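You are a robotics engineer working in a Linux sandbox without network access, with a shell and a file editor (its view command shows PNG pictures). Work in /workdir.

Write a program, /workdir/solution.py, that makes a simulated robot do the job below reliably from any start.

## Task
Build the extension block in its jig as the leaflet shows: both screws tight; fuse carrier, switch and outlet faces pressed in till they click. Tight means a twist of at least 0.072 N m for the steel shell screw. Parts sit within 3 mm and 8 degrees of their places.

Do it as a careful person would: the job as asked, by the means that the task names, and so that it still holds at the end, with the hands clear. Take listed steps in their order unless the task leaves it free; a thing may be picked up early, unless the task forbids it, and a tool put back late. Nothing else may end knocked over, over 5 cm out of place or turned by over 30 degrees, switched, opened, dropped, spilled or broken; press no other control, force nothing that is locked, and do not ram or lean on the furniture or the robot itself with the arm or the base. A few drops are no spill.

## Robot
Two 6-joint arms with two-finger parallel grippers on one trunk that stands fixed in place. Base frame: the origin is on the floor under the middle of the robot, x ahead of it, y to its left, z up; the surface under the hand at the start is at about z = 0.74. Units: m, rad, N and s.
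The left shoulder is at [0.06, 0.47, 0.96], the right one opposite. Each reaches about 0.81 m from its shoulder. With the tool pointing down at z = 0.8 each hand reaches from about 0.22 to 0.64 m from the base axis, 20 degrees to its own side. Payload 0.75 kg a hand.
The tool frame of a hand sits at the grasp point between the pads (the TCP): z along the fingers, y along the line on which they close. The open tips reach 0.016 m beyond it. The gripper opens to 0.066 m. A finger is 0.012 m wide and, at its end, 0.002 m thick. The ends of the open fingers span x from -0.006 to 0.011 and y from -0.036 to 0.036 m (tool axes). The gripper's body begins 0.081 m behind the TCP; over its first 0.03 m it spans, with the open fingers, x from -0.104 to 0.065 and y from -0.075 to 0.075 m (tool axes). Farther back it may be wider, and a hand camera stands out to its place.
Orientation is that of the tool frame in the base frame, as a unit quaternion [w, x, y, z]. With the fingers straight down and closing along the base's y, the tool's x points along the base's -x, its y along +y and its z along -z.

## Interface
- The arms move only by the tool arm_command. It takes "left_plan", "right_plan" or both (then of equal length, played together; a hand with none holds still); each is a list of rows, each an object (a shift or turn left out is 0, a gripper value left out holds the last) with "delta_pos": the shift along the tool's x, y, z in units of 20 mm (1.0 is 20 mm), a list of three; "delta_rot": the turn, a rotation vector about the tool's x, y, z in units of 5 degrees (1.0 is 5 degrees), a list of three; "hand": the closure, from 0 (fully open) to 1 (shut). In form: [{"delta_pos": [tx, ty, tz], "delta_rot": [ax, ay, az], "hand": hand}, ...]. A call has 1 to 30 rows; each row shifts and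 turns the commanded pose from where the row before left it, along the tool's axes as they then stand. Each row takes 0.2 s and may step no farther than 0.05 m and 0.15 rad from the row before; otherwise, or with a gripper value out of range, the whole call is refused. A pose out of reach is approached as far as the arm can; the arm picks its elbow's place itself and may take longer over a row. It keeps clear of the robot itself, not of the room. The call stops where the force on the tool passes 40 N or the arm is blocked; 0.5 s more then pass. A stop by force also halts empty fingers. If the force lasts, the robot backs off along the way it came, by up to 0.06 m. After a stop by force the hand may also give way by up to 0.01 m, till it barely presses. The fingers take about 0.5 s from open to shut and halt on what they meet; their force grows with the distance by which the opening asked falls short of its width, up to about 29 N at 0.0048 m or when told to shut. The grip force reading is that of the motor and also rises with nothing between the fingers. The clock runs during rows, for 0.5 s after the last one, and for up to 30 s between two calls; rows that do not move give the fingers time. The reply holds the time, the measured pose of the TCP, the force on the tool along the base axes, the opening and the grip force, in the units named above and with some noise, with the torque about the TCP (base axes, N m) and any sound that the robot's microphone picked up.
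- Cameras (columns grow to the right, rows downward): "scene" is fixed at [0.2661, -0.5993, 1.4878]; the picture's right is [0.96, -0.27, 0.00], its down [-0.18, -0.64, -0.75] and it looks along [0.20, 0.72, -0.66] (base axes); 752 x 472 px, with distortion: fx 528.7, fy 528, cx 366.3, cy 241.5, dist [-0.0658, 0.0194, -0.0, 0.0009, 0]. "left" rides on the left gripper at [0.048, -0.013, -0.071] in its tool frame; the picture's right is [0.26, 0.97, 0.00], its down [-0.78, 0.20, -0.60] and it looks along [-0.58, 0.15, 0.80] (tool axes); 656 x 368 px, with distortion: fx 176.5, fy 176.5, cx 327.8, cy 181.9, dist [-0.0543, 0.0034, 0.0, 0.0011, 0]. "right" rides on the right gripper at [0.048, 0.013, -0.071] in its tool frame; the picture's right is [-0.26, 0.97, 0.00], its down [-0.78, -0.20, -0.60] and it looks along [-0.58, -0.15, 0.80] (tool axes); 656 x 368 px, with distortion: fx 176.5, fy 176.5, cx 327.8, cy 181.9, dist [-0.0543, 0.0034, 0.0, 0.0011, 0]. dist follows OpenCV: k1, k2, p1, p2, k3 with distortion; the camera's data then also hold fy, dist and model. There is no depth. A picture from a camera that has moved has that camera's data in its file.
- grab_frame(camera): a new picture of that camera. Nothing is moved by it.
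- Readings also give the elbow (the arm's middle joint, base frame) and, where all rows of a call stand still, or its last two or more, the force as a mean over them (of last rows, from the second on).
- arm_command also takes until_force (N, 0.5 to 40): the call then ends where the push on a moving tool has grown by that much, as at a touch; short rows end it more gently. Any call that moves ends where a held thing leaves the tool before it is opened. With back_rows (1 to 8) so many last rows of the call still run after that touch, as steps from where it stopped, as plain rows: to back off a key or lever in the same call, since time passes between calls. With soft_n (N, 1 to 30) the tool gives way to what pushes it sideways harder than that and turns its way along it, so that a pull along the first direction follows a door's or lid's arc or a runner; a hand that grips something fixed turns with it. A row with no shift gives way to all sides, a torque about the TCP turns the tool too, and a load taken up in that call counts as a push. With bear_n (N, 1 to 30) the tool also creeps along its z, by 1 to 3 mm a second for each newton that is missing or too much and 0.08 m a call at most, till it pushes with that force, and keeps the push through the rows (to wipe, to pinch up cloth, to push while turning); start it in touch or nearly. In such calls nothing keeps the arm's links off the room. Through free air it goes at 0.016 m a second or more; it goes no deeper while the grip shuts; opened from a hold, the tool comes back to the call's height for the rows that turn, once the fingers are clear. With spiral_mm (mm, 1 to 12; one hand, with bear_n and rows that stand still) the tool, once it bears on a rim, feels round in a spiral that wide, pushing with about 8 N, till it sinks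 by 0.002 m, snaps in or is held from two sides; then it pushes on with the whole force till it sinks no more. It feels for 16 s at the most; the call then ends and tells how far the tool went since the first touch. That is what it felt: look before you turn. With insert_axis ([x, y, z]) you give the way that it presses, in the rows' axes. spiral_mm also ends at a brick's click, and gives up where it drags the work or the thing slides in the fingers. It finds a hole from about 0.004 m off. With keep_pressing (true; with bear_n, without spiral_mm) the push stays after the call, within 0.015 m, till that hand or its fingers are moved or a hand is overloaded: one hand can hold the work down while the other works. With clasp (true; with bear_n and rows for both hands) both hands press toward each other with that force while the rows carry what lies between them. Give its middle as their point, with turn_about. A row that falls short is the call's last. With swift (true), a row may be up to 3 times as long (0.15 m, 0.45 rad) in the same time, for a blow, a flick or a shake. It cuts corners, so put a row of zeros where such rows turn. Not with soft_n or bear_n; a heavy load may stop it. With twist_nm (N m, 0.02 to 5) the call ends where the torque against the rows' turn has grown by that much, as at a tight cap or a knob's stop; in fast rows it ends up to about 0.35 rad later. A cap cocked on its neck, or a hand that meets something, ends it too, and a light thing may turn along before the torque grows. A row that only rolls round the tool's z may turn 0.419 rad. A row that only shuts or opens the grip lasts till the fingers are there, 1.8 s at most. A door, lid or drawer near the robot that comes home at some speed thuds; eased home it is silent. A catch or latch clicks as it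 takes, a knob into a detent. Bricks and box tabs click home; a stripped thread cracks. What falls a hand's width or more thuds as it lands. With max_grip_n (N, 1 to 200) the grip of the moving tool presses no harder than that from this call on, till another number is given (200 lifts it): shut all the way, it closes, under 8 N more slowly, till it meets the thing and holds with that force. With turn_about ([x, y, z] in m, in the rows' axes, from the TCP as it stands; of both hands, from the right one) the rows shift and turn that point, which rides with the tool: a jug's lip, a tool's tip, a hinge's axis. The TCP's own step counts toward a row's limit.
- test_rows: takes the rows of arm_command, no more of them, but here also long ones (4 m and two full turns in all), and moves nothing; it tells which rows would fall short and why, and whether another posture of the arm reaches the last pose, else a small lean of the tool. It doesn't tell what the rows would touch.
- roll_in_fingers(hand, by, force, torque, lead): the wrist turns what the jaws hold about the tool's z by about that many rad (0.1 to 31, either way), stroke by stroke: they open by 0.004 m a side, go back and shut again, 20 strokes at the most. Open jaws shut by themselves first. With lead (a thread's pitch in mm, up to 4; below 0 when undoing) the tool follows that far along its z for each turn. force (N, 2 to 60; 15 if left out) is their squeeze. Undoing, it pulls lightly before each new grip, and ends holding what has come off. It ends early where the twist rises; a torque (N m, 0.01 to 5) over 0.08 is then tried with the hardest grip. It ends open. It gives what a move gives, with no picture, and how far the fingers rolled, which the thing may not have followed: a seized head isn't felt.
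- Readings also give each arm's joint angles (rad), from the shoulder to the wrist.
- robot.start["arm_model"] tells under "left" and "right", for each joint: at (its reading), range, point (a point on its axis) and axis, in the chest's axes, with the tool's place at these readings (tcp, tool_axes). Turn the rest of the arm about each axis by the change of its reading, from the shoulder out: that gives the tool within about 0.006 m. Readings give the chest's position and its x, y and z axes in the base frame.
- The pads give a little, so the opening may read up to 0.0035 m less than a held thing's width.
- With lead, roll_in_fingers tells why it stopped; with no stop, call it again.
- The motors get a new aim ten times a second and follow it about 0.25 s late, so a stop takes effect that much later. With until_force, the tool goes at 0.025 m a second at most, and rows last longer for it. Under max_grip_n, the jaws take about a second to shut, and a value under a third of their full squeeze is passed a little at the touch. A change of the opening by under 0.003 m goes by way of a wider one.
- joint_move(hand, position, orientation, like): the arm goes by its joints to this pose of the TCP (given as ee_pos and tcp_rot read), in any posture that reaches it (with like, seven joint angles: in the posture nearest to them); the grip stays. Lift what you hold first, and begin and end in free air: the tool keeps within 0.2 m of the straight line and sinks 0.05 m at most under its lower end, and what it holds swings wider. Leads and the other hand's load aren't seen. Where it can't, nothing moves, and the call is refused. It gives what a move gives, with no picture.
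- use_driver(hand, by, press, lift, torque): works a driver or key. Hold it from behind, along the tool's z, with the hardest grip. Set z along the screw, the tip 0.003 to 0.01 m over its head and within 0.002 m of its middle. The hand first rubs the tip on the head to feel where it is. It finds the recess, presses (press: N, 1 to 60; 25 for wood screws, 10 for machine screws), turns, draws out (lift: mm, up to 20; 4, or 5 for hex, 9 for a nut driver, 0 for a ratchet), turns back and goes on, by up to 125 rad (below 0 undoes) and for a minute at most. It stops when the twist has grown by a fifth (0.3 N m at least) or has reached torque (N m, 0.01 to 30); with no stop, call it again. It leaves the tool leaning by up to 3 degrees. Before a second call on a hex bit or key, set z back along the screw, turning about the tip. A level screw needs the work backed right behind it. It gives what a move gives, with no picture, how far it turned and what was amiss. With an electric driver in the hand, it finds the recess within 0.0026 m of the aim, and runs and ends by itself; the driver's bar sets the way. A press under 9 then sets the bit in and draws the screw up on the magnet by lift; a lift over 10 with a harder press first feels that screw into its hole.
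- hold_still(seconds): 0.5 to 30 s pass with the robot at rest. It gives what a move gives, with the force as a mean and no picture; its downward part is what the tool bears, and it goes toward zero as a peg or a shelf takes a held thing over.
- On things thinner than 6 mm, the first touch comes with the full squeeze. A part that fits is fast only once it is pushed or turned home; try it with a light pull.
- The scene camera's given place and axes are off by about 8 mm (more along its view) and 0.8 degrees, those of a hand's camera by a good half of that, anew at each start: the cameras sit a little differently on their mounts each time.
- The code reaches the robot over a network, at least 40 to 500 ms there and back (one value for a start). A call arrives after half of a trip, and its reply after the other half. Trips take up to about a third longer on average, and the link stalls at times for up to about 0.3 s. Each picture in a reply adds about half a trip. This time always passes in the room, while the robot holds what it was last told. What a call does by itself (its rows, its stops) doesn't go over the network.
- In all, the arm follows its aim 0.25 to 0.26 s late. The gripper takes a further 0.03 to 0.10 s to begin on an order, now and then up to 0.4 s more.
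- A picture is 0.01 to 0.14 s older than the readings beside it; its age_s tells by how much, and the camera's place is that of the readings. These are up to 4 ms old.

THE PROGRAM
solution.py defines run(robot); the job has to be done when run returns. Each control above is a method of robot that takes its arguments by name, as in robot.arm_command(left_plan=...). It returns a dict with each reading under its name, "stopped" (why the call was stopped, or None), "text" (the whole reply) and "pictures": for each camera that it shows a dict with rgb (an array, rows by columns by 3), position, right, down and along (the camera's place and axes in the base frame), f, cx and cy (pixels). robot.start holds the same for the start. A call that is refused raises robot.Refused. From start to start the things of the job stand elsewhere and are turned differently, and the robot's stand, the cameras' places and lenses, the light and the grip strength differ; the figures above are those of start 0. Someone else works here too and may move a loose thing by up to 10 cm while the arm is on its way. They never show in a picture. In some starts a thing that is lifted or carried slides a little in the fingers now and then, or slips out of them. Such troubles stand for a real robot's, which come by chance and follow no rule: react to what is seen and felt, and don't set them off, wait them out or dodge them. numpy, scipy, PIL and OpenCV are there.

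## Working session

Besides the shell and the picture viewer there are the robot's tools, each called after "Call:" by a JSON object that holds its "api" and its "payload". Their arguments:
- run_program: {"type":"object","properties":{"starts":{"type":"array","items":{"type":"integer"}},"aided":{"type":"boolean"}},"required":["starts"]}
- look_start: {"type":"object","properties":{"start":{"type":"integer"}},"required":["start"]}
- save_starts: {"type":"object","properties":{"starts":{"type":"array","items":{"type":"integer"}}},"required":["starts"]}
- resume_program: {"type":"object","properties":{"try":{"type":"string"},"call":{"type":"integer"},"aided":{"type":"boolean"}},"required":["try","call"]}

Start 0 reads:
time: 0.0
left_ee_pos: [0.3679, 0.3598, 1.0869]
left_tcp_rot: [-0.009, -0.001, 1.0, 0.003]
left_ft_force: [-0.4, -0.1, -0.1]
left_torque: [0.02, 0.01, -0.03]
left_gripper_width: 0.0659
left_grip_force: 0.1
left_joint angles: [0.344, -0.091, 0.0, 1.587, 0.0, 1.665, 0.346]
left_elbow: [0.0922, 0.4591, 1.2641]
right_ee_pos: [0.346, -0.0639, 0.9575]
right_tcp_rot: [-0.007, -0.003, 1.0, -0.01]
right_ft_force: [-0.3, -0.9, -0.7]
right_torque: [-0.02, 0.0, 0.02]
right_gripper_width: 0.0663
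right_grip_force: 0.2
right_joint angles: [0.958, 0.531, 0.0, 1.145, 0.0, 1.491, 0.951]
right_elbow: [0.1787, -0.304, 1.1876]
chest position: [-0.0001, 0.0001, 0.9598]
chest axes: [[1.0, 0.0, 0.0], [0.0, 1.0, 0.0], [0.0, 0.0, 1.0]]
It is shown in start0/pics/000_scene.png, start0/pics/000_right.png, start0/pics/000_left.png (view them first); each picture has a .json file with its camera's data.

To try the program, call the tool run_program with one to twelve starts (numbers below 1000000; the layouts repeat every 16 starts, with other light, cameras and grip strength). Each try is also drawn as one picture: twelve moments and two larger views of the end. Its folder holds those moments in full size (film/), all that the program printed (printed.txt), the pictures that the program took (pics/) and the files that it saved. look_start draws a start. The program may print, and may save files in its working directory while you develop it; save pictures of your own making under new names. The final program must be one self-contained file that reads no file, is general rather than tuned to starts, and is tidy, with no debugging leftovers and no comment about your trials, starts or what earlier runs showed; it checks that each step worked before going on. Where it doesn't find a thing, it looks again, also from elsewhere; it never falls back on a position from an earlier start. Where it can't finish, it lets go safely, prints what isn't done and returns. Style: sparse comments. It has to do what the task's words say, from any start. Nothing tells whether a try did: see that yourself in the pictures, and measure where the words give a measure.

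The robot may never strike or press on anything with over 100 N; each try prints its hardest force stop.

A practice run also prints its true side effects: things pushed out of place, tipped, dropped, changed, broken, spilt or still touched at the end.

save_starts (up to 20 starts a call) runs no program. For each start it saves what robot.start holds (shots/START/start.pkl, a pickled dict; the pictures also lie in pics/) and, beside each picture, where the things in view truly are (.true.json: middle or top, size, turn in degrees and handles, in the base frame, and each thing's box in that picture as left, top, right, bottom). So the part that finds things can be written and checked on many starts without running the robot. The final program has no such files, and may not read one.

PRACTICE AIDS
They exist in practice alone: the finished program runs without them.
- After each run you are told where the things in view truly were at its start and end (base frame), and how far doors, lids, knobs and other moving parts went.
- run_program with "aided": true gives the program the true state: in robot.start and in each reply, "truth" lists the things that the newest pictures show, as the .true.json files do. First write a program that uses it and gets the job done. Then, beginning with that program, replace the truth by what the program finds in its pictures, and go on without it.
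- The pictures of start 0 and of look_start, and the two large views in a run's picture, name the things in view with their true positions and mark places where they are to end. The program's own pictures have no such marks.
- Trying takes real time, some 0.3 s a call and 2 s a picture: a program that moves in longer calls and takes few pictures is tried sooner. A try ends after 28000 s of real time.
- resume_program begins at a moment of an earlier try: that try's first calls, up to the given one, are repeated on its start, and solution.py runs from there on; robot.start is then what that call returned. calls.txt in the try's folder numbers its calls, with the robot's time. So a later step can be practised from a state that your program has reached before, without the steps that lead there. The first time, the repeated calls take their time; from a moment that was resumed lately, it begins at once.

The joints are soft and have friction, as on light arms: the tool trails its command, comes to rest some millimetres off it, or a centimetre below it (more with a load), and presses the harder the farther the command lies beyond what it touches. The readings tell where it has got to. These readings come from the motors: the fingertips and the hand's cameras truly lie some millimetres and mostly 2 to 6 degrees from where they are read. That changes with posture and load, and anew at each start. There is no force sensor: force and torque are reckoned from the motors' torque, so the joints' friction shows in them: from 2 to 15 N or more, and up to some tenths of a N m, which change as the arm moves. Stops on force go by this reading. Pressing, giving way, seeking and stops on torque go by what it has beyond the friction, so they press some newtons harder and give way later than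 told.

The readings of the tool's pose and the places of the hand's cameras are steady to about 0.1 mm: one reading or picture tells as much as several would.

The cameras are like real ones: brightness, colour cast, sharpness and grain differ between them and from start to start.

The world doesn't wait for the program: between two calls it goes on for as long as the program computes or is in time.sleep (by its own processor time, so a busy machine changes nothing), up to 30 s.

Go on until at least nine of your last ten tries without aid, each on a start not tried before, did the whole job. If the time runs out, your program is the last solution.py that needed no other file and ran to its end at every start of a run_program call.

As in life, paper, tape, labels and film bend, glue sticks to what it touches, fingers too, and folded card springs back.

```bash
cd /workdir; ls -laR . | head -50; cat start0/pics/*.json; nproc; free -g; python3 -c "import cv2, numpy, scipy; print(cv2.__version__, numpy.__version__, scipy.__version__)"; pip list 2>/dev/null
```

```text
.:
total 16
drwxr-xr-x  4 agent agent 4096 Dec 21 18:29 .
drwxr-xr-x 22 root  root  4096 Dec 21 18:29 ..
drwxr-xr-x  2 agent agent 4096 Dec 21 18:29 pics
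drwxr-xr-x  3 agent agent 4096 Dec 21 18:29 start0

./pics:
total 8
drwxr-xr-x 2 agent agent 4096 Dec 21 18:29 .
drwxr-xr-x 4 agent agent 4096 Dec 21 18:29 ..

./start0:
total 12
drwxr-xr-x 3 agent agent 4096 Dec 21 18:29 .
drwxr-xr-x 4 agent agent 4096 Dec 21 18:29 ..
drwxr-xr-x 2 agent agent 4096 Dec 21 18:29 pics

./start0/pics:
total 1128
drwxr-xr-x 2 agent agent   4096 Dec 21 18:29 .
drwxr-xr-x 3 agent agent   4096 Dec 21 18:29 ..
-rw-r--r-- 1 agent agent    269 Jan  1  1970 000_left.json
-rw-r--r-- 1 agent agent 332993 Jan  1  1970 000_left.png
-rw-r--r-- 1 agent agent    274 Jan  1  1970 000_right.json
-rw-r--r-- 1 agent agent 299662 Jan  1  1970 000_right.png
-rw-r--r-- 1 agent agent    273 Jan  1  1970 000_scene.json
-rw-r--r-- 1 agent agent 493679 Jan  1  1970 000_scene.png
{"position": [0.3216, 0.3457, 1.159], "right": [-0.2561, 0.9665, 0.0116], "down": [0.785, 0.201, 0.5859], "along": [0.564, 0.1592, -0.8103], "f": 176.5, "cx": 327.8, "cy": 181.9, "fy": 176.5, "dist": [-0.0543, 0.0034, 0.0, 0.0011, 0], "model": "radial", "age_s": 0.023}{"position": [0.2983, -0.0495, 1.0293], "right": [0.251, 0.9677, -0.0213], "down": [0.7835, -0.1901, 0.5916], "along": [0.5684, -0.1652, -0.806], "f": 176.5, "cx": 327.8, "cy": 181.9, "fy": 176.5, "dist": [-0.0543, 0.0034, 0.0, 0.0011, 0], "model": "radial", "age_s": 0.043}{"position": [0.2661, -0.5993, 1.4878], "right": [0.962, -0.273, 0.0], "down": [-0.1809, -0.6373, -0.7491], "along": [0.2045, 0.7206, -0.6625], "f": 528.7, "cx": 366.3, "cy": 241.5, "fy": 528.0, "dist": [-0.0658, 0.0194, -0.0, 0.0009, 0], "model": "radial", "age_s": 0.044}2
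               total        used        free      shared  buff/cache   available
Mem:               3           0           3           0           0           3
Swap:              0           0           0
4.12.0 2.3.5 1.16.1
```

View /workdir/start0/pics/000_scene.png

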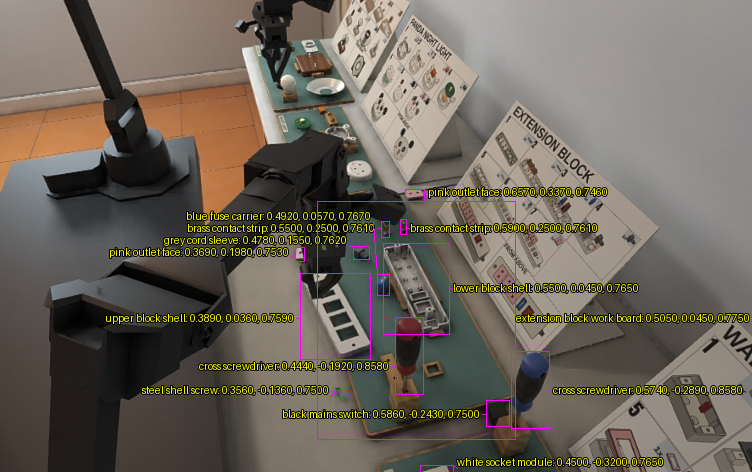

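View /workdir/start0/pics/000_right.png

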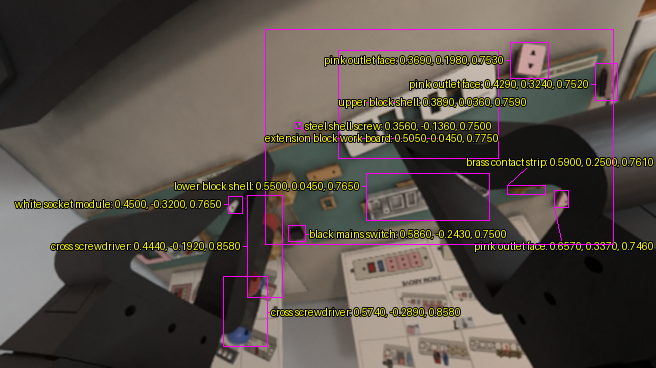

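View /workdir/start0/pics/000_left.png

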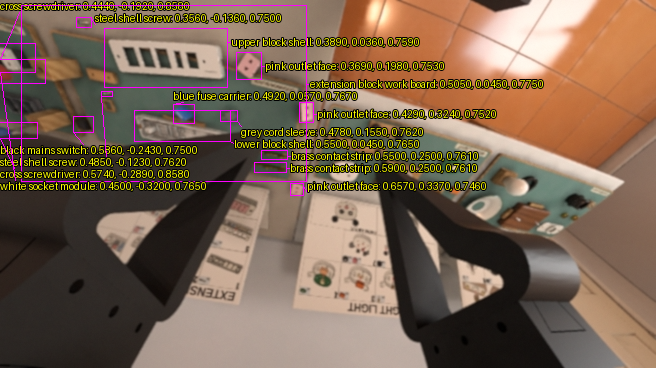

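Call:
{"api": "save_starts", "payload": {"starts": [0,1,2,3,4,5,6,7,8,9,10,11,12,13,14,15]}}

```text
shots/0: start.pkl, pics/000_scene.true.json, pics/000_right.true.json, pics/000_left.true.json
shots/1: start.pkl, pics/000_scene.true.json, pics/000_right.true.json, pics/000_left.true.json
shots/2: start.pkl, pics/000_scene.true.json, pics/000_right.true.json, pics/000_left.true.json
shots/3: start.pkl, pics/000_scene.true.json, pics/000_right.true.json, pics/000_left.true.json
shots/4: start.pkl, pics/000_scene.true.json, pics/000_right.true.json, pics/000_left.true.json
shots/5: start.pkl, pics/000_scene.true.json, pics/000_right.true.json, pics/000_left.true.json
shots/6: start.pkl, pics/000_scene.true.json, pics/000_right.true.json, pics/000_left.true.json
shots/7: start.pkl, pics/000_scene.true.json, pics/000_right.true.json, pics/000_left.true.json
shots/8: start.pkl, pics/000_scene.true.json, pics/000_right.true.json, pics/000_left.true.json
shots/9: start.pkl, pics/000_scene.true.json, pics/000_right.true.json, pics/000_left.true.json
shots/10: start.pkl, pics/000_scene.true.json, pics/000_right.true.json, pics/000_left.true.json
shots/11: start.pkl, pics/000_scene.true.json, pics/000_right.true.json, pics/000_left.true.json
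shots/12: start.pkl, pics/000_scene.true.json, pics/000_right.true.json, pics/000_left.true.json
shots/13: start.pkl, pics/000_scene.true.json, pics/000_right.true.json, pics/000_left.true.json
shots/14: start.pkl, pics/000_scene.true.json, pics/000_right.true.json, pics/000_left.true.json
shots/15: start.pkl, pics/000_scene.true.json, pics/000_right.true.json, pics/000_left.true.json
```

```bash
cd /workdir; ls -la shots/0 shots/0/pics; cat shots/0/pics/000_scene.true.json; echo; python3 -c "
import pickle
d=pickle.load(open('shots/0/start.pkl','rb'))
for k,v in d.items():
    if k=='pictures':
        for c,p in v.items():
            print(c,{a:(b if a!='rgb' else b.shape) for a,b in p.items()})
    else: print(k,':',v)
"
```

```text
shots/0:
total 2472
drwxr-xr-x  3 agent agent    4096 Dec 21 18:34 .
drwxr-xr-x 18 agent agent    4096 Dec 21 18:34 ..
drwxr-xr-x  2 agent agent    4096 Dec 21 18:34 pics
-rw-r--r--  1 agent agent 2518280 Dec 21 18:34 start.pkl

shots/0/pics:
total 1088
drwxr-xr-x 2 agent agent   4096 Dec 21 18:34 .
drwxr-xr-x 3 agent agent   4096 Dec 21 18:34 ..
-rw-r--r-- 1 agent agent    269 Jan  1  1970 000_left.json
-rw-r--r-- 1 agent agent 310670 Jan  1  1970 000_left.png
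-rw-r--r-- 1 agent agent   2932 Jan  1  1970 000_left.true.json
-rw-r--r-- 1 agent agent    274 Jan  1  1970 000_right.json
-rw-r--r-- 1 agent agent 284306 Jan  1  1970 000_right.png
-rw-r--r-- 1 agent agent   2836 Jan  1  1970 000_right.true.json
-rw-r--r-- 1 agent agent    273 Jan  1  1970 000_scene.json
-rw-r--r-- 1 agent agent 481873 Jan  1  1970 000_scene.png
-rw-r--r-- 1 agent agent   2899 Jan  1  1970 000_scene.true.json
{"time_s": 0.0, "things": [{"name": "grey cord sleeve", "centre": [0.478, 0.155, 0.762], "size": [0.031, 0.018, 0.02], "yaw": -61.0, "tilt": 0, "foot_top_z": [0.752, 0.772], "box": [353, 246, 369, 259]}, {"name": "upper block shell", "centre": [0.389, 0.036, 0.759], "size": [0.22, 0.056, 0.014], "yaw": 98.0, "tilt": 0, "foot_top_z": [0.752, 0.766], "box": [300, 273, 370, 359]}, {"name": "brass contact strip", "centre": [0.59, 0.25, 0.761], "size": [0.096, 0.004, 0.019], "yaw": -90.0, "tilt": 0, "foot_top_z": [0.752, 0.771], "box": [400, 219, 406, 234]}, {"name": "brass contact strip", "centre": [0.55, 0.25, 0.761], "size": [0.096, 0.004, 0.019], "yaw": -90.0, "tilt": 0, "foot_top_z": [0.752, 0.771], "box": [381, 221, 389, 237]}, {"name": "blue fuse carrier", "centre": [0.492, 0.057, 0.767], "size": [0.012, 0.028, 0.03], "yaw": 131.0, "tilt": 0, "foot_top_z": [0.752, 0.782], "box": [377, 274, 389, 295]}, {"name": "black mains switch", "centre": [0.586, -0.243, 0.75], "size": [0.02, 0.026, 0.032], "yaw": -3.0, "tilt": 90, "foot_top_z": [0.74, 0.76], "box": [486, 400, 509, 426]}, {"name": "steel shell screw", "centre": [0.356, -0.136, 0.75], "size": [0.009, 0.009, 0.02], "yaw": 16.0, "tilt": 0, "foot_top_z": [0.74, 0.76], "box": [335, 387, 341, 397]}, {"name": "steel shell screw", "centre": [0.485, -0.123, 0.762], "size": [0.009, 0.009, 0.02], "yaw":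 -52.0, "tilt": 0, "foot_top_z": [0.752, 0.772]}, {"name": "pink outlet face", "centre": [0.429, 0.324, 0.752], "size": [0.031, 0.039, 0.012], "yaw": 103.0, "tilt": 44, "foot_top_z": [0.737, 0.767]}, {"name": "pink outlet face", "centre": [0.369, 0.198, 0.753], "size": [0.031, 0.039, 0.012], "yaw": 68.0, "tilt": 23, "foot_top_z": [0.738, 0.768], "box": [295, 247, 304, 261]}, {"name": "pink outlet face", "centre": [0.657, 0.337, 0.746], "size": [0.031, 0.039, 0.012], "yaw": -93.0, "tilt": 0, "foot_top_z": [0.74, 0.752], "box": [405, 189, 424, 201]}, {"name": "cross screwdriver", "centre": [0.444, -0.192, 0.858], "size": [0.204, 0.034, 0.031], "yaw": 92.0, "tilt": 88, "foot_top_z": [0.756, 0.961], "handles": [[0.444, -0.195, 0.915]], "box": [395, 317, 423, 394]}, {"name": "extension block work board", "centre": [0.505, 0.045, 0.775], "size": [0.536, 0.25, 0.07], "yaw": -90.0, "tilt": 0, "foot_top_z": [0.74, 0.81], "box": [317, 201, 515, 439]}, {"name": "lower block shell", "centre": [0.55, 0.045, 0.765], "size": [0.22, 0.056, 0.027], "yaw": -90.0, "tilt": 0, "foot_top_z": [0.752, 0.779], "box": [383, 243, 449, 334]}, {"name": "cross screwdriver", "centre": [0.574, -0.289, 0.858], "size": [0.204, 0.034, 0.031], "yaw": 92.0, "tilt": 88, "foot_top_z": [0.756, 0.961], "handles": [[0.574, -0.292, 0.915]], "box": [511, 351, 549, 428]}, {"name": "white socket module", "centre": [0.45, -0.32, 0.765], "size": [0.024, 0.039, 0.026], "yaw": -90.0, "tilt": 0, "foot_top_z": [0.752, 0.778], "box": [420, 465, 453, 491]}]}
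stopped : None
text : time: 0.0
left_ee_pos: [0.3679, 0.3598, 1.0869]
left_tcp_rot: [-0.009, -0.001, 1.0, 0.003]
left_ft_force: [-0.4, -0.1, -0.1]
left_torque: [0.02, 0.01, -0.03]
left_gripper_width: 0.0659
left_grip_force: 0.1
left_joint angles: [0.344, -0.091, 0.0, 1.587, 0.0, 1.665, 0.346]
left_elbow: [0.0922, 0.4591, 1.2641]
right_ee_pos: [0.346, -0.0639, 0.9575]
right_tcp_rot: [-0.007, -0.003, 1.0, -0.01]
right_ft_force: [-0.3, -0.9, -0.7]
right_torque: [-0.02, 0.0, 0.02]
right_gripper_width: 0.0663
right_grip_force: 0.2
right_joint angles: [0.958, 0.531, 0.0, 1.145, 0.0, 1.491, 0.951]
right_elbow: [0.1787, -0.304, 1.1876]
chest position: [-0.0001, 0.0001, 0.9598]
chest axes: [[1.0, 0.0, 0.0], [0.0, 1.0, 0.0], [0.0, 0.0, 1.0]]
time : 0.0
left_ee_pos : [0.3679, 0.3598, 1.0869]
left_tcp_rot : [-0.009, -0.001, 1.0, 0.003]
left_ft_force : [-0.4, -0.1, -0.1]
left_torque : [0.02, 0.01, -0.03]
left_gripper_width : 0.0659
left_grip_force : 0.1
left_joint angles : [0.344, -0.091, 0.0, 1.587, 0.0, 1.665, 0.346]
left_elbow : [0.0922, 0.4591, 1.2641]
right_ee_pos : [0.346, -0.0639, 0.9575]
right_tcp_rot : [-0.007, -0.003, 1.0, -0.01]
right_ft_force : [-0.3, -0.9, -0.7]
right_torque : [-0.02, 0.0, 0.02]
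right_gripper_width : 0.0663
right_grip_force : 0.2
right_joint angles : [0.958, 0.531, 0.0, 1.145, 0.0, 1.491, 0.951]
right_elbow : [0.1787, -0.304, 1.1876]
chest position : [-0.0001, 0.0001, 0.9598]
chest axes : [[1.0, 0.0, 0.0], [0.0, 1.0, 0.0], [0.0, 0.0, 1.0]]
scene {'position': array([ 0.2661, -0.5993,  1.4878]), 'right': array([ 0.962, -0.273,  0.   ]), 'down': array([-0.1809, -0.6373, -0.7491]), 'along': array([ 0.2045,  0.7206, -0.6625]), 'f': 528.7, 'cx': 366.3, 'cy': 241.5, 'fy': 528.0, 'dist': array([-0.0658,  0.0194, -0.    ,  0.0009,  0.    ]), 'model': 'radial', 'age_s': 0.044, 'rgb': (472, 752, 3)}
right {'position': array([ 0.2983, -0.0495,  1.0293]), 'right': array([ 0.251 ,  0.9677, -0.0213]), 'down': array([ 0.7835, -0.1901,  0.5916]), 'along': array([ 0.5684, -0.1652, -0.806 ]), 'f': 176.5, 'cx': 327.8, 'cy': 181.9, 'fy': 176.5, 'dist': array([-0.0543,  0.0034,  0.    ,  0.0011,  0.    ]), 'model': 'radial', 'age_s': 0.043, 'rgb': (368, 656, 3)}
left {'position': array([0.3216, 0.3457, 1.159 ]), 'right': array([-0.2561,  0.9665,  0.0116]), 'down': array([0.785 , 0.201 , 0.5859]), 'along': array([ 0.564 ,  0.1592, -0.8103]), 'f': 176.5, 'cx': 327.8, 'cy': 181.9, 'fy': 176.5, 'dist': array([-0.0543,  0.0034,  0.    ,  0.0011,  0.    ]), 'model': 'radial', 'age_s': 0.023, 'rgb': (368, 656, 3)}
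arm_model : {'left': {'at': [0.34453, -0.09128, 0.0, 1.5872, -0.00035, 1.66574, 0.34488], 'range': [[-3.05433, 3.05433], [-1.81514, 1.22173], [0.0, 0.0], [0.03491, 3.10669], [-3.05433, 3.05433], [-1.8326, 2.19911], [-3.05433, 3.05433]], 'point': [[0.06, 0.47, -0.048], [0.06, 0.47, 0.0], [0.06, 0.47, 0.0], [0.0901, 0.4592, 0.3042], [0.2778, 0.3919, 0.3191], [0.3717, 0.3582, 0.3266], [0.3697, 0.3589, 0.2219]], 'axis': [[0.0, 0.0, -1.0], [0.3377, 0.9412, 0.0], [0.0, 0.0, 0.0], [0.3377, 0.9412, 0.0], [-0.9386, 0.3368, -0.0748], [0.3377, 0.9413, 0.0003], [0.0188, -0.0071, 0.9998]], 'slides': [False, False, False, False, False, False, False], 'tcp': [0.368, 0.3596, 0.1269], 'tool_axes': [[-0.9998, -0.0012, 0.018], [-0.0011, 1.0, 0.0071], [-0.018, 0.0071, -0.9998]]}, 'right': {'at': [0.95749, 0.53075, 0.0, 1.14424, 0.0007, 1.49121, 0.95086], 'range': [[-3.05433, 3.05433], [-1.81514, 1.22173], [0.0, 0.0], [0.03491, 3.10669], [-3.05433, 3.05433], [-1.8326, 2.19911], [-3.05433, 3.05433]], 'point': [[0.06, -0.47, -0.0481], [0.06, -0.47, 0.0], [0.06, -0.47, 0.0], [0.177, -0.3038, 0.2286], [0.2915, -0.1412, 0.2078], [0.3487, -0.0598, 0.1974], [0.3472, -0.0619, 0.0927]], 'axis': [[0.0, 0.0, 1.0], [-0.8177, 0.5756, 0.0], [0.0, 0.0, 0.0], [-0.8177, 0.5756, 0.0], [0.5725, 0.8133, -0.104], [-0.8177, 0.5757, 0.0006], [-0.0146, -0.0197, -0.9997]], 'slides': [False, False, False, False, False, False, False], 'tcp': [0.3459, -0.0638, -0.0023], 'tool_axes': [[-0.9999, -0.0056, 0.014], [-0.0059, 0.9998, -0.0196], [-0.0138, -0.0197, -0.9997]]}}
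```

```bash
cd /workdir; mkdir -p v; python3 -c "
from PIL import Image
im=Image.open('shots/0/pics/000_scene.png'); im.resize((1504,944),Image.LANCZOS).save('v/a.png')
"
```

```text
(no output)
```

View /workdir/v/a.png

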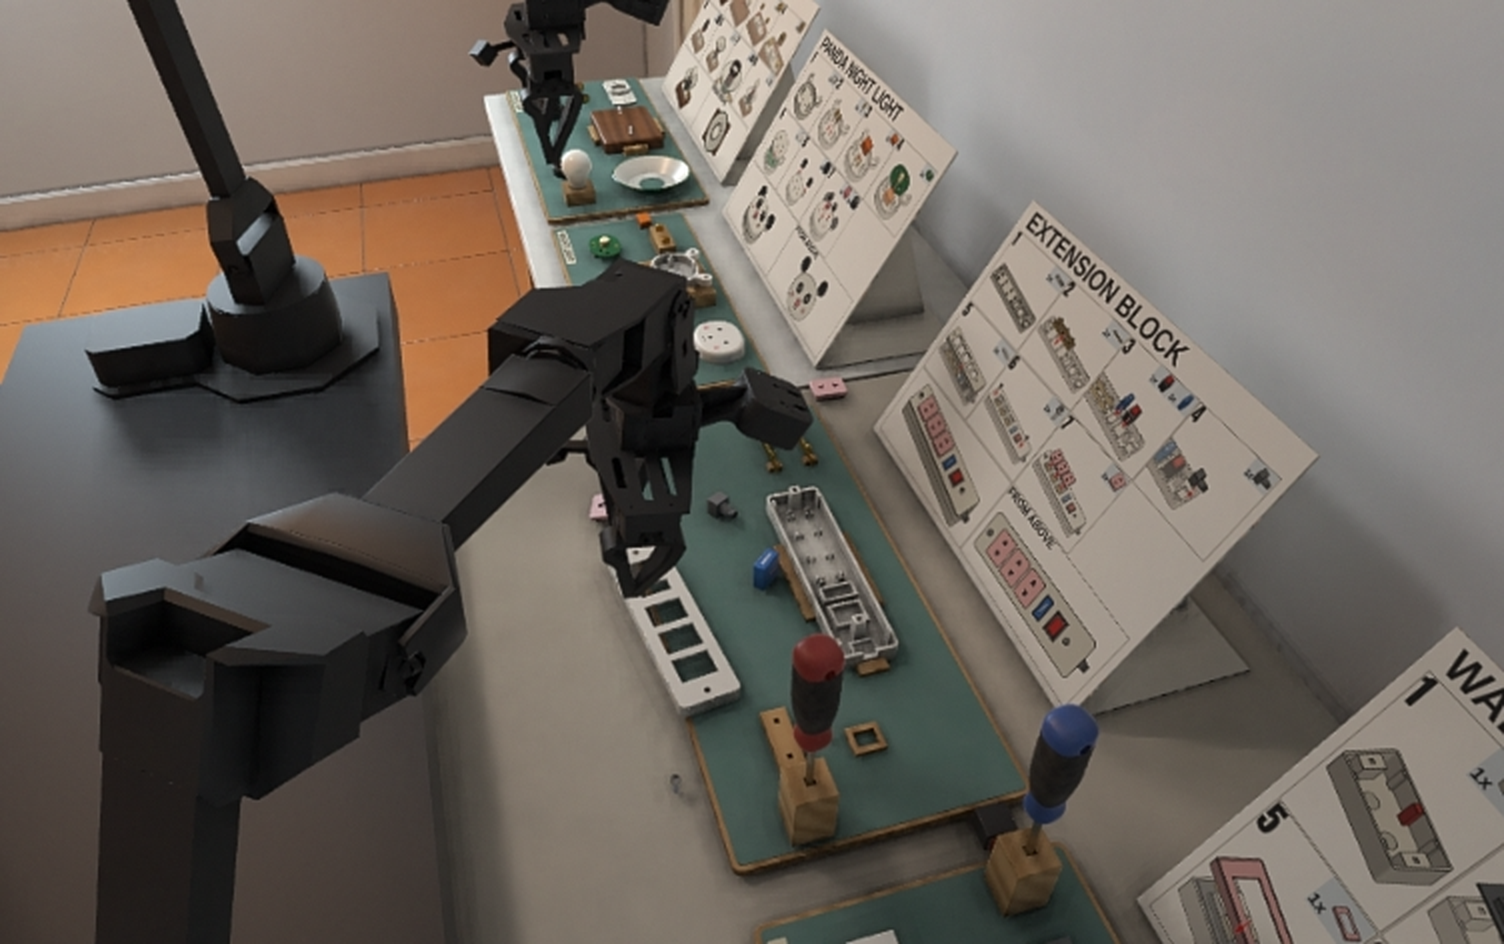

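```bash
cd /workdir; python3 -c "
from PIL import Image
for k in range(4):
    W=Image.new('RGB',(1504,944))
    for i in range(4):
        W.paste(Image.open(f'shots/{k*4+i}/pics/000_scene.png'),((i%2)*752,(i//2)*472))
    W.save(f'v/s{k}.png')
import json
for s in range(16):
    T={}
    for c in ['scene','left','right']:
        for t in json.load(open(f'shots/{s}/pics/000_{c}.true.json'))['things']:
            T[(t['name'],tuple(t['centre']))]=t
    print('---',s)
    for k in sorted(T):
        t=T[k]; print('  ',t['name'],t['centre'],t['yaw'],t['tilt'], t['size'] if s==1 else '')
"
```

```text
--- 0
   black mains switch [0.586, -0.243, 0.75] -3.0 90 
   blue fuse carrier [0.492, 0.057, 0.767] 131.0 0 
   brass contact strip [0.55, 0.25, 0.761] -90.0 0 
   brass contact strip [0.59, 0.25, 0.761] -90.0 0 
   cross screwdriver [0.444, -0.192, 0.858] 92.0 88 
   cross screwdriver [0.574, -0.289, 0.858] 92.0 88 
   extension block work board [0.505, 0.045, 0.775] -90.0 0 
   grey cord sleeve [0.478, 0.155, 0.762] -61.0 0 
   lower block shell [0.55, 0.045, 0.765] -90.0 0 
   pink outlet face [0.369, 0.198, 0.753] 68.0 23 
   pink outlet face [0.429, 0.324, 0.752] 103.0 44 
   pink outlet face [0.657, 0.337, 0.746] -93.0 0 
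   steel shell screw [0.356, -0.136, 0.75] 16.0 0 
   steel shell screw [0.485, -0.123, 0.762] -52.0 0 
   upper block shell [0.389, 0.036, 0.759] 98.0 0 
   white socket module [0.45, -0.32, 0.765] -90.0 0 
--- 1
   black mains switch [0.61, -0.082, 0.768] -90.0 0 [0.02, 0.026, 0.032]
   blue fuse carrier [0.599, -0.036, 0.767] -165.0 0 [0.012, 0.028, 0.03]
   brass contact strip [0.55, 0.25, 0.761] -90.0 0 [0.096, 0.004, 0.019]
   brass contact strip [0.59, 0.25, 0.761] -90.0 0 [0.096, 0.004, 0.019]
   brass frame screw [0.42, -0.553, 0.764] -90.0 0 [0.009, 0.009, 0.02]
   brass frame screw [0.42, -0.517, 0.764] -90.0 0 [0.009, 0.009, 0.02]
   grey cord sleeve [0.612, -0.182, 0.762] 162.0 0 [0.031, 0.018, 0.02]
   pink cover plate [0.545, -0.695, 0.759] -90.0 0 [0.119, 0.07, 0.014]
   pink outlet face [0.313, -0.041, 0.746] -153.0 0 [0.031, 0.039, 0.012]
   pink outlet face [0.313, 0.07, 0.746] -30.0 0 [0.031, 0.039, 0.012]
   pink outlet face [0.475, 0.329, 0.748] -81.0 10 [0.031, 0.039, 0.012]
   red switch rocker [0.445, -0.63, 0.757] -90.0 0 [0.02, 0.033, 0.01]
   steel shell screw [0.342, -0.099, 0.75] -161.0 0 [0.009, 0.009, 0.02]
   steel shell screw [0.507, -0.24, 0.75] 178.0 0 [0.009, 0.009, 0.02]
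   upper block shell [0.443, 0.045, 0.759] -90.0 0 [0.22, 0.056, 0.014]
   wall unit case [0.525, -0.535, 0.767] -90.0 0 [0.119, 0.07, 0.03]
--- 2
   black mains switch [0.615, 0.111, 0.768] 96.0 0 
   blue fuse carrier [0.557, -0.104, 0.767] -70.0 0 
   brass contact strip [0.55, 0.25, 0.761] -90.0 0 
   brass contact strip [0.59, 0.25, 0.761] -90.0 0 
   cross screwdriver [0.444, -0.192, 0.858] 92.0 88 
   cross screwdriver [0.574, -0.289, 0.858] 92.0 88 
   extension block work board [0.505, 0.045, 0.775] -90.0 0 
   grey cord sleeve [0.332, -0.036, 0.75] -26.0 0 
   lower block shell [0.55, 0.045, 0.765] -90.0 0 
   panda eye [0.478, 0.405, 0.761] -90.0 0 
   pink outlet face [0.309, 0.019, 0.746] -100.0 0 
   pink outlet face [0.457, 0.156, 0.758] -87.0 0 
   pink outlet face [0.622, 0.041, 0.758] 154.0 0 
   steel shell screw [0.377, 0.135, 0.75] -58.0 0 
   upper block shell [0.444, -0.049, 0.759] -88.0 0 
   white socket module [0.45, -0.32, 0.765] -90.0 0 
--- 3
   black mains switch [0.667, -0.343, 0.75] -156.0 90 
   blue fuse carrier [0.414, -0.116, 0.746] -92.0 90 
   brass contact strip [0.6, 0.15, 0.761] -90.0 0 
   brass contact strip [0.64, 0.15, 0.761] -90.0 0 
   cream switch module [0.5, -0.475, 0.768] -90.0 0 
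   cross screwdriver [0.494, -0.292, 0.858] 92.0 88 
   cross screwdriver [0.624, -0.389, 0.858] 92.0 88 
   extension block work board [0.555, -0.055, 0.775] -90.0 0 
   grey cord sleeve [0.675, -0.192, 0.762] -57.0 0 
   pink outlet face [0.353, 0.114, 0.746] -1.0 0 
   pink outlet face [0.375, -0.018, 0.746] -129.0 0 
   pink outlet face [0.507, 0.117, 0.758] -113.0 0 
   steel shell screw [0.457, -0.27, 0.762] 163.0 0 
   steel shell screw [0.53, -0.301, 0.762] 67.0 0 
   upper block shell [0.493, -0.055, 0.759] -90.0 0 
   white socket module [0.5, -0.42, 0.765] -90.0 0 
--- 4
   black mains switch [0.619, -0.136, 0.768] 172.0 0 
   blue fuse carrier [0.58, -0.289, 0.755] 131.0 0 
   brass contact strip [0.55, 0.2, 0.761] -90.0 0 
   brass contact strip [0.59, 0.2, 0.761] -90.0 0 
   cross screwdriver [0.444, -0.242, 0.858] 92.0 88 
   cross screwdriver [0.574, -0.339, 0.858] 92.0 88 
   extension block work board [0.505, -0.005, 0.775] -90.0 0 
   grey cord sleeve [0.383, -0.122, 0.762] 133.0 0 
   lower block shell [0.55, -0.005, 0.765] -90.0 0 
   panda eye [0.478, 0.355, 0.761] -90.0 0 
   pink outlet face [0.361, 0.087, 0.746] -1.0 0 
   pink outlet face [0.393, 0.156, 0.758] -135.0 0 
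   pink outlet face [0.683, 0.25, 0.746] -178.0 0 
   steel shell screw [0.396, -0.037, 0.762] 75.0 0 
   upper block shell [0.443, -0.005, 0.759] -90.0 0 
   white socket module [0.45, -0.37, 0.765] -90.0 0 
--- 5
   black mains switch [0.603, -0.144, 0.768] -77.0 0 
   black panda ear [0.424, 0.485, 0.763] -90.0 0 
   blue fuse carrier [0.401, -0.114, 0.767] -169.0 0 
   brass contact strip [0.55, 0.25, 0.761] -90.0 0 
   brass contact strip [0.59, 0.25, 0.761] -90.0 0 
   cross screwdriver [0.444, -0.192, 0.858] 92.0 88 
   extension block work board [0.505, 0.045, 0.775] -90.0 0 
   grey cord sleeve [0.614, 0.148, 0.762] 158.0 0 
   lower block shell [0.55, 0.045, 0.765] -90.0 0 
   panda eye [0.478, 0.405, 0.761] -90.0 0 
   pink outlet face [0.323, 0.158, 0.746] 145.0 0 
   pink outlet face [0.35, -0.077, 0.746] -90.0 0 
   pink outlet face [0.716, 0.313, 0.746] -137.0 0 
   steel shell screw [0.339, 0.043, 0.75] -117.0 0 
   steel shell screw [0.372, 0.061, 0.75] -41.0 0 
   upper block shell [0.443, 0.045, 0.759] -90.0 0 
--- 6
   black mains switch [0.34, -0.218, 0.753] -72.0 90 
   blue fuse carrier [0.536, -0.189, 0.767] 106.0 0 
   brass contact strip [0.55, 0.25, 0.761] -90.0 0 
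   brass contact strip [0.59, 0.25, 0.761] -90.0 0 
   cross screwdriver [0.444, -0.192, 0.858] 92.0 88 
   cross screwdriver [0.574, -0.289, 0.858] 92.0 88 
   extension block work board [0.505, 0.045, 0.775] -90.0 0 
   grey cord sleeve [0.54, -0.24, 0.75] 161.0 0 
   lower block shell [0.55, 0.045, 0.765] -90.0 0 
   pink outlet face [0.341, -0.005, 0.746] 21.0 0 
   pink outlet face [0.397, 0.296, 0.758] 26.0 0 
   pink outlet face [0.499, 0.322, 0.753] -163.0 26 
   steel shell screw [0.359, 0.165, 0.75] 105.0 0 
   steel shell screw [0.491, -0.129, 0.762] -172.0 0 
   upper block shell [0.388, 0.082, 0.759] -9.0 0 
   white socket module [0.45, -0.32, 0.765] -90.0 0 
--- 7
   black mains switch [0.413, -0.149, 0.768] -116.0 0 
   blue fuse carrier [0.484, -0.251, 0.767] -168.0 0 
   brass contact strip [0.55, 0.2, 0.761] -90.0 0 
   brass contact strip [0.59, 0.2, 0.761] -90.0 0 
   cream switch module [0.45, -0.425, 0.768] -90.0 0 
   cross screwdriver [0.444, -0.242, 0.858] 92.0 88 
   cross screwdriver [0.574, -0.339, 0.858] 92.0 88 
   grey cord sleeve [0.616, -0.078, 0.762] -133.0 0 
   panda eye [0.478, 0.355, 0.761] -90.0 0 
   pink outlet face [0.469, 0.232, 0.758] 57.0 0 
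   pink outlet face [0.618, 0.089, 0.758] -119.0 0 
   pink outlet face [0.636, 0.272, 0.752] -74.0 23 
   steel shell screw [0.354, -0.221, 0.75] 153.0 0 
   steel shell screw [0.474, -0.167, 0.762] -99.0 0 
   upper block shell [0.396, -0.011, 0.759] -124.0 0 
   white socket module [0.45, -0.37, 0.765] -90.0 0 
--- 8
   black mains switch [0.348, -0.119, 0.75] 102.0 90 
   black panda ear [0.424, 0.485, 0.763] -90.0 0 
   blue fuse carrier [0.467, 0.153, 0.767] -77.0 0 
   brass contact strip [0.55, 0.25, 0.761] -90.0 0 
   brass contact strip [0.59, 0.25, 0.761] -90.0 0 
   cross screwdriver [0.444, -0.192, 0.858] 92.0 88 
   extension block work board [0.505, 0.045, 0.775] -90.0 0 
   grey cord sleeve [0.476, -0.071, 0.762] -55.0 0 
   panda eye [0.478, 0.405, 0.761] -90.0 0 
   pink outlet face [0.314, 0.27, 0.746] 115.0 0 
   pink outlet face [0.429, 0.236, 0.758] 15.0 0 
   pink outlet face [0.69, 0.303, 0.746] -59.0 0 
   pink panda nose [0.478, 0.46, 0.761] -90.0 0 
   steel shell screw [0.554, -0.221, 0.761] -87.0 0 
   steel shell screw [0.593, -0.205, 0.762] 37.0 0 
   upper block shell [0.395, 0.044, 0.759] 18.0 0 
--- 9
   black mains switch [0.361, 0.033, 0.756] -1.0 0 
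   blue fuse carrier [0.408, -0.087, 0.767] 81.0 0 
   brass contact strip [0.55, 0.25, 0.761] -90.0 0 
   brass contact strip [0.59, 0.25, 0.761] -90.0 0 
   cross screwdriver [0.444, -0.192, 0.858] 92.0 88 
   cross screwdriver [0.574, -0.289, 0.858] 92.0 88 
   extension block work board [0.505, 0.045, 0.775] -90.0 0 
   grey cord sleeve [0.615, -0.184, 0.762] -44.0 0 
   lower block shell [0.55, 0.045, 0.765] -90.0 0 
   pink outlet face [0.31, 0.052, 0.746] 170.0 0 
   pink outlet face [0.328, 0.161, 0.746] -34.0 0 
   pink outlet face [0.468, 0.292, 0.758] 35.0 0 
   steel shell screw [0.575, -0.228, 0.743] 103.0 81 
   steel shell screw [0.59, -0.135, 0.762] 170.0 0 
   upper block shell [0.443, 0.045, 0.759] -90.0 0 
   white socket module [0.45, -0.32, 0.765] -90.0 0 
--- 10
   black mains switch [0.434, -0.036, 0.768] 48.0 0 
   blue fuse carrier [0.664, -0.194, 0.755] -119.0 0 
   brass contact strip [0.55, 0.25, 0.761] -90.0 0 
   brass contact strip [0.59, 0.25, 0.761] -90.0 0 
   cross screwdriver [0.444, -0.192, 0.858] 92.0 88 
   cross screwdriver [0.574, -0.289, 0.858] 92.0 88 
   extension block work board [0.505, 0.045, 0.775] -90.0 0 
   grey cord sleeve [0.481, 0.084, 0.762] -44.0 0 
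   lower block shell [0.55, 0.045, 0.765] -90.0 0 
   panda eye [0.478, 0.405, 0.761] -90.0 0 
   pink outlet face [0.374, 0.035, 0.754] 21.0 36 
   pink outlet face [0.429, 0.331, 0.751] 162.0 22 
   pink outlet face [0.634, 0.192, 0.755] 90.0 43 
   steel shell screw [0.437, 0.086, 0.762] -20.0 0 
   steel shell screw [0.499, -0.059, 0.762] -128.0 0 
   upper block shell [0.34, 0.199, 0.753] 82.0 12 
--- 11
   black mains switch [0.349, -0.106, 0.756] -128.0 0 
   black panda ear [0.424, 0.485, 0.763] -90.0 0 
   blue fuse carrier [0.396, -0.064, 0.767] 91.0 0 
   brass contact strip [0.55, 0.25, 0.761] -90.0 0 
   brass contact strip [0.59, 0.25, 0.761] -90.0 0 
   cross screwdriver [0.444, -0.192, 0.858] 92.0 88 
   grey cord sleeve [0.652, -0.219, 0.749] -105.0 90 
   panda eye [0.478, 0.405, 0.761] -90.0 0 
   panda eye [0.478, 0.515, 0.761] -90.0 0 
   pink outlet face [0.304, -0.044, 0.746] -33.0 0 
   pink outlet face [0.411, 0.308, 0.758] -164.0 8 
   pink outlet face [0.473, 0.165, 0.758] -49.0 0 
   pink panda nose [0.478, 0.46, 0.761] -90.0 0 
   steel shell screw [0.425, 0.125, 0.762] -41.0 0 
   upper block shell [0.337, 0.127, 0.753] -106.0 7 
   white panda face [0.555, 0.45, 0.76] -90.0 0 
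--- 12
   black mains switch [0.54, -0.241, 0.75] -10.0 90 
   black panda ear [0.424, 0.485, 0.763] -90.0 0 
   blue fuse carrier [0.347, -0.131, 0.755] 149.0 0 
   brass contact strip [0.55, 0.25, 0.761] -90.0 0 
   brass contact strip [0.59, 0.25, 0.761] -90.0 0 
   brass frame screw [0.42, -0.517, 0.764] -90.0 0 
   extension block work board [0.505, 0.045, 0.775] -90.0 0 
   grey cord sleeve [0.621, -0.099, 0.762] 3.0 0 
   pink cover plate [0.545, -0.695, 0.759] -90.0 0 
   pink outlet face [0.351, 0.19, 0.746] -71.0 0 
   pink outlet face [0.375, 0.266, 0.755] -75.0 31 
   pink outlet face [0.453, 0.325, 0.751] 89.0 30 
   red switch rocker [0.445, -0.63, 0.757] -90.0 0 
   upper block shell [0.4, 0.045, 0.759] 135.0 0 
   wall unit case [0.525, -0.535, 0.767] -90.0 0 
   wall unit work board [0.505, -0.535, 0.775] -90.0 0 
--- 13
   black mains switch [0.589, -0.215, 0.768] -109.0 0 
   blue fuse carrier [0.363, -0.185, 0.746] 94.0 90 
   brass contact strip [0.55, 0.25, 0.761] -90.0 0 
   brass contact strip [0.59, 0.25, 0.761] -90.0 0 
   cream switch module [0.45, -0.375, 0.768] -90.0 0 
   cross screwdriver [0.444, -0.192, 0.858] 92.0 88 
   cross screwdriver [0.574, -0.289, 0.858] 92.0 88 
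   extension block work board [0.505, 0.045, 0.775] -90.0 0 
   grey cord sleeve [0.507, -0.177, 0.762] 93.0 0 
   lower block shell [0.55, 0.045, 0.765] -90.0 0 
   pink outlet face [0.293, 0.236, 0.746] 0.0 0 
   pink outlet face [0.365, 0.128, 0.752] 96.0 23 
   pink outlet face [0.614, 0.103, 0.758] 11.0 0 
   steel shell screw [0.343, -0.077, 0.75] 87.0 0 
   upper block shell [0.443, 0.045, 0.759] -90.0 0 
   white socket module [0.45, -0.32, 0.765] -90.0 0 
--- 14
   black mains switch [0.349, -0.051, 0.756] 60.0 0 
   blue fuse carrier [0.42, -0.107, 0.767] -49.0 0 
   brass contact strip [0.55, 0.25, 0.761] -90.0 0 
   brass contact strip [0.59, 0.25, 0.761] -90.0 0 
   cross screwdriver [0.444, -0.192, 0.858] 92.0 88 
   cross screwdriver [0.574, -0.289, 0.858] 92.0 88 
   extension block work board [0.505, 0.045, 0.775] -90.0 0 
   grey cord sleeve [0.34, -0.108, 0.75] -97.0 0 
   lower block shell [0.55, 0.045, 0.765] -90.0 0 
   pink outlet face [0.334, 0.027, 0.746] 96.0 0 
   pink outlet face [0.454, 0.198, 0.758] 102.0 0 
   pink outlet face [0.621, 0.061, 0.758] 55.0 0 
   steel shell screw [0.496, -0.01, 0.762] 12.0 0 
   steel shell screw [0.523, -0.197, 0.762] -38.0 0 
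   upper block shell [0.443, 0.045, 0.759] -90.0 0 
   white socket module [0.45, -0.32, 0.765] -90.0 0 
--- 15
   black mains switch [0.402, -0.116, 0.768] -178.0 0 
   blue fuse carrier [0.444, 0.074, 0.767] 98.0 0 
   brass contact strip [0.55, 0.25, 0.761] -90.0 0 
   brass contact strip [0.59, 0.25, 0.761] -90.0 0 
   cross screwdriver [0.444, -0.192, 0.858] 92.0 88 
   cross screwdriver [0.574, -0.289, 0.858] 92.0 88 
   extension block work board [0.505, 0.045, 0.775] -90.0 0 
   grey cord sleeve [0.535, -0.216, 0.762] -155.0 0 
   lower block shell [0.55, 0.045, 0.765] -90.0 0 
   panda eye [0.478, 0.405, 0.761] -90.0 0 
   pink outlet face [0.288, 0.068, 0.746] 70.0 0 
   pink outlet face [0.327, -0.097, 0.746] 79.0 0 
   pink outlet face [0.499, 0.328, 0.746] -90.0 0 
   steel shell screw [0.568, -0.142, 0.762] 115.0 0 
   upper block shell [0.389, 0.214, 0.759] -107.0 0 
   white socket module [0.45, -0.32, 0.765] -90.0 0 
```

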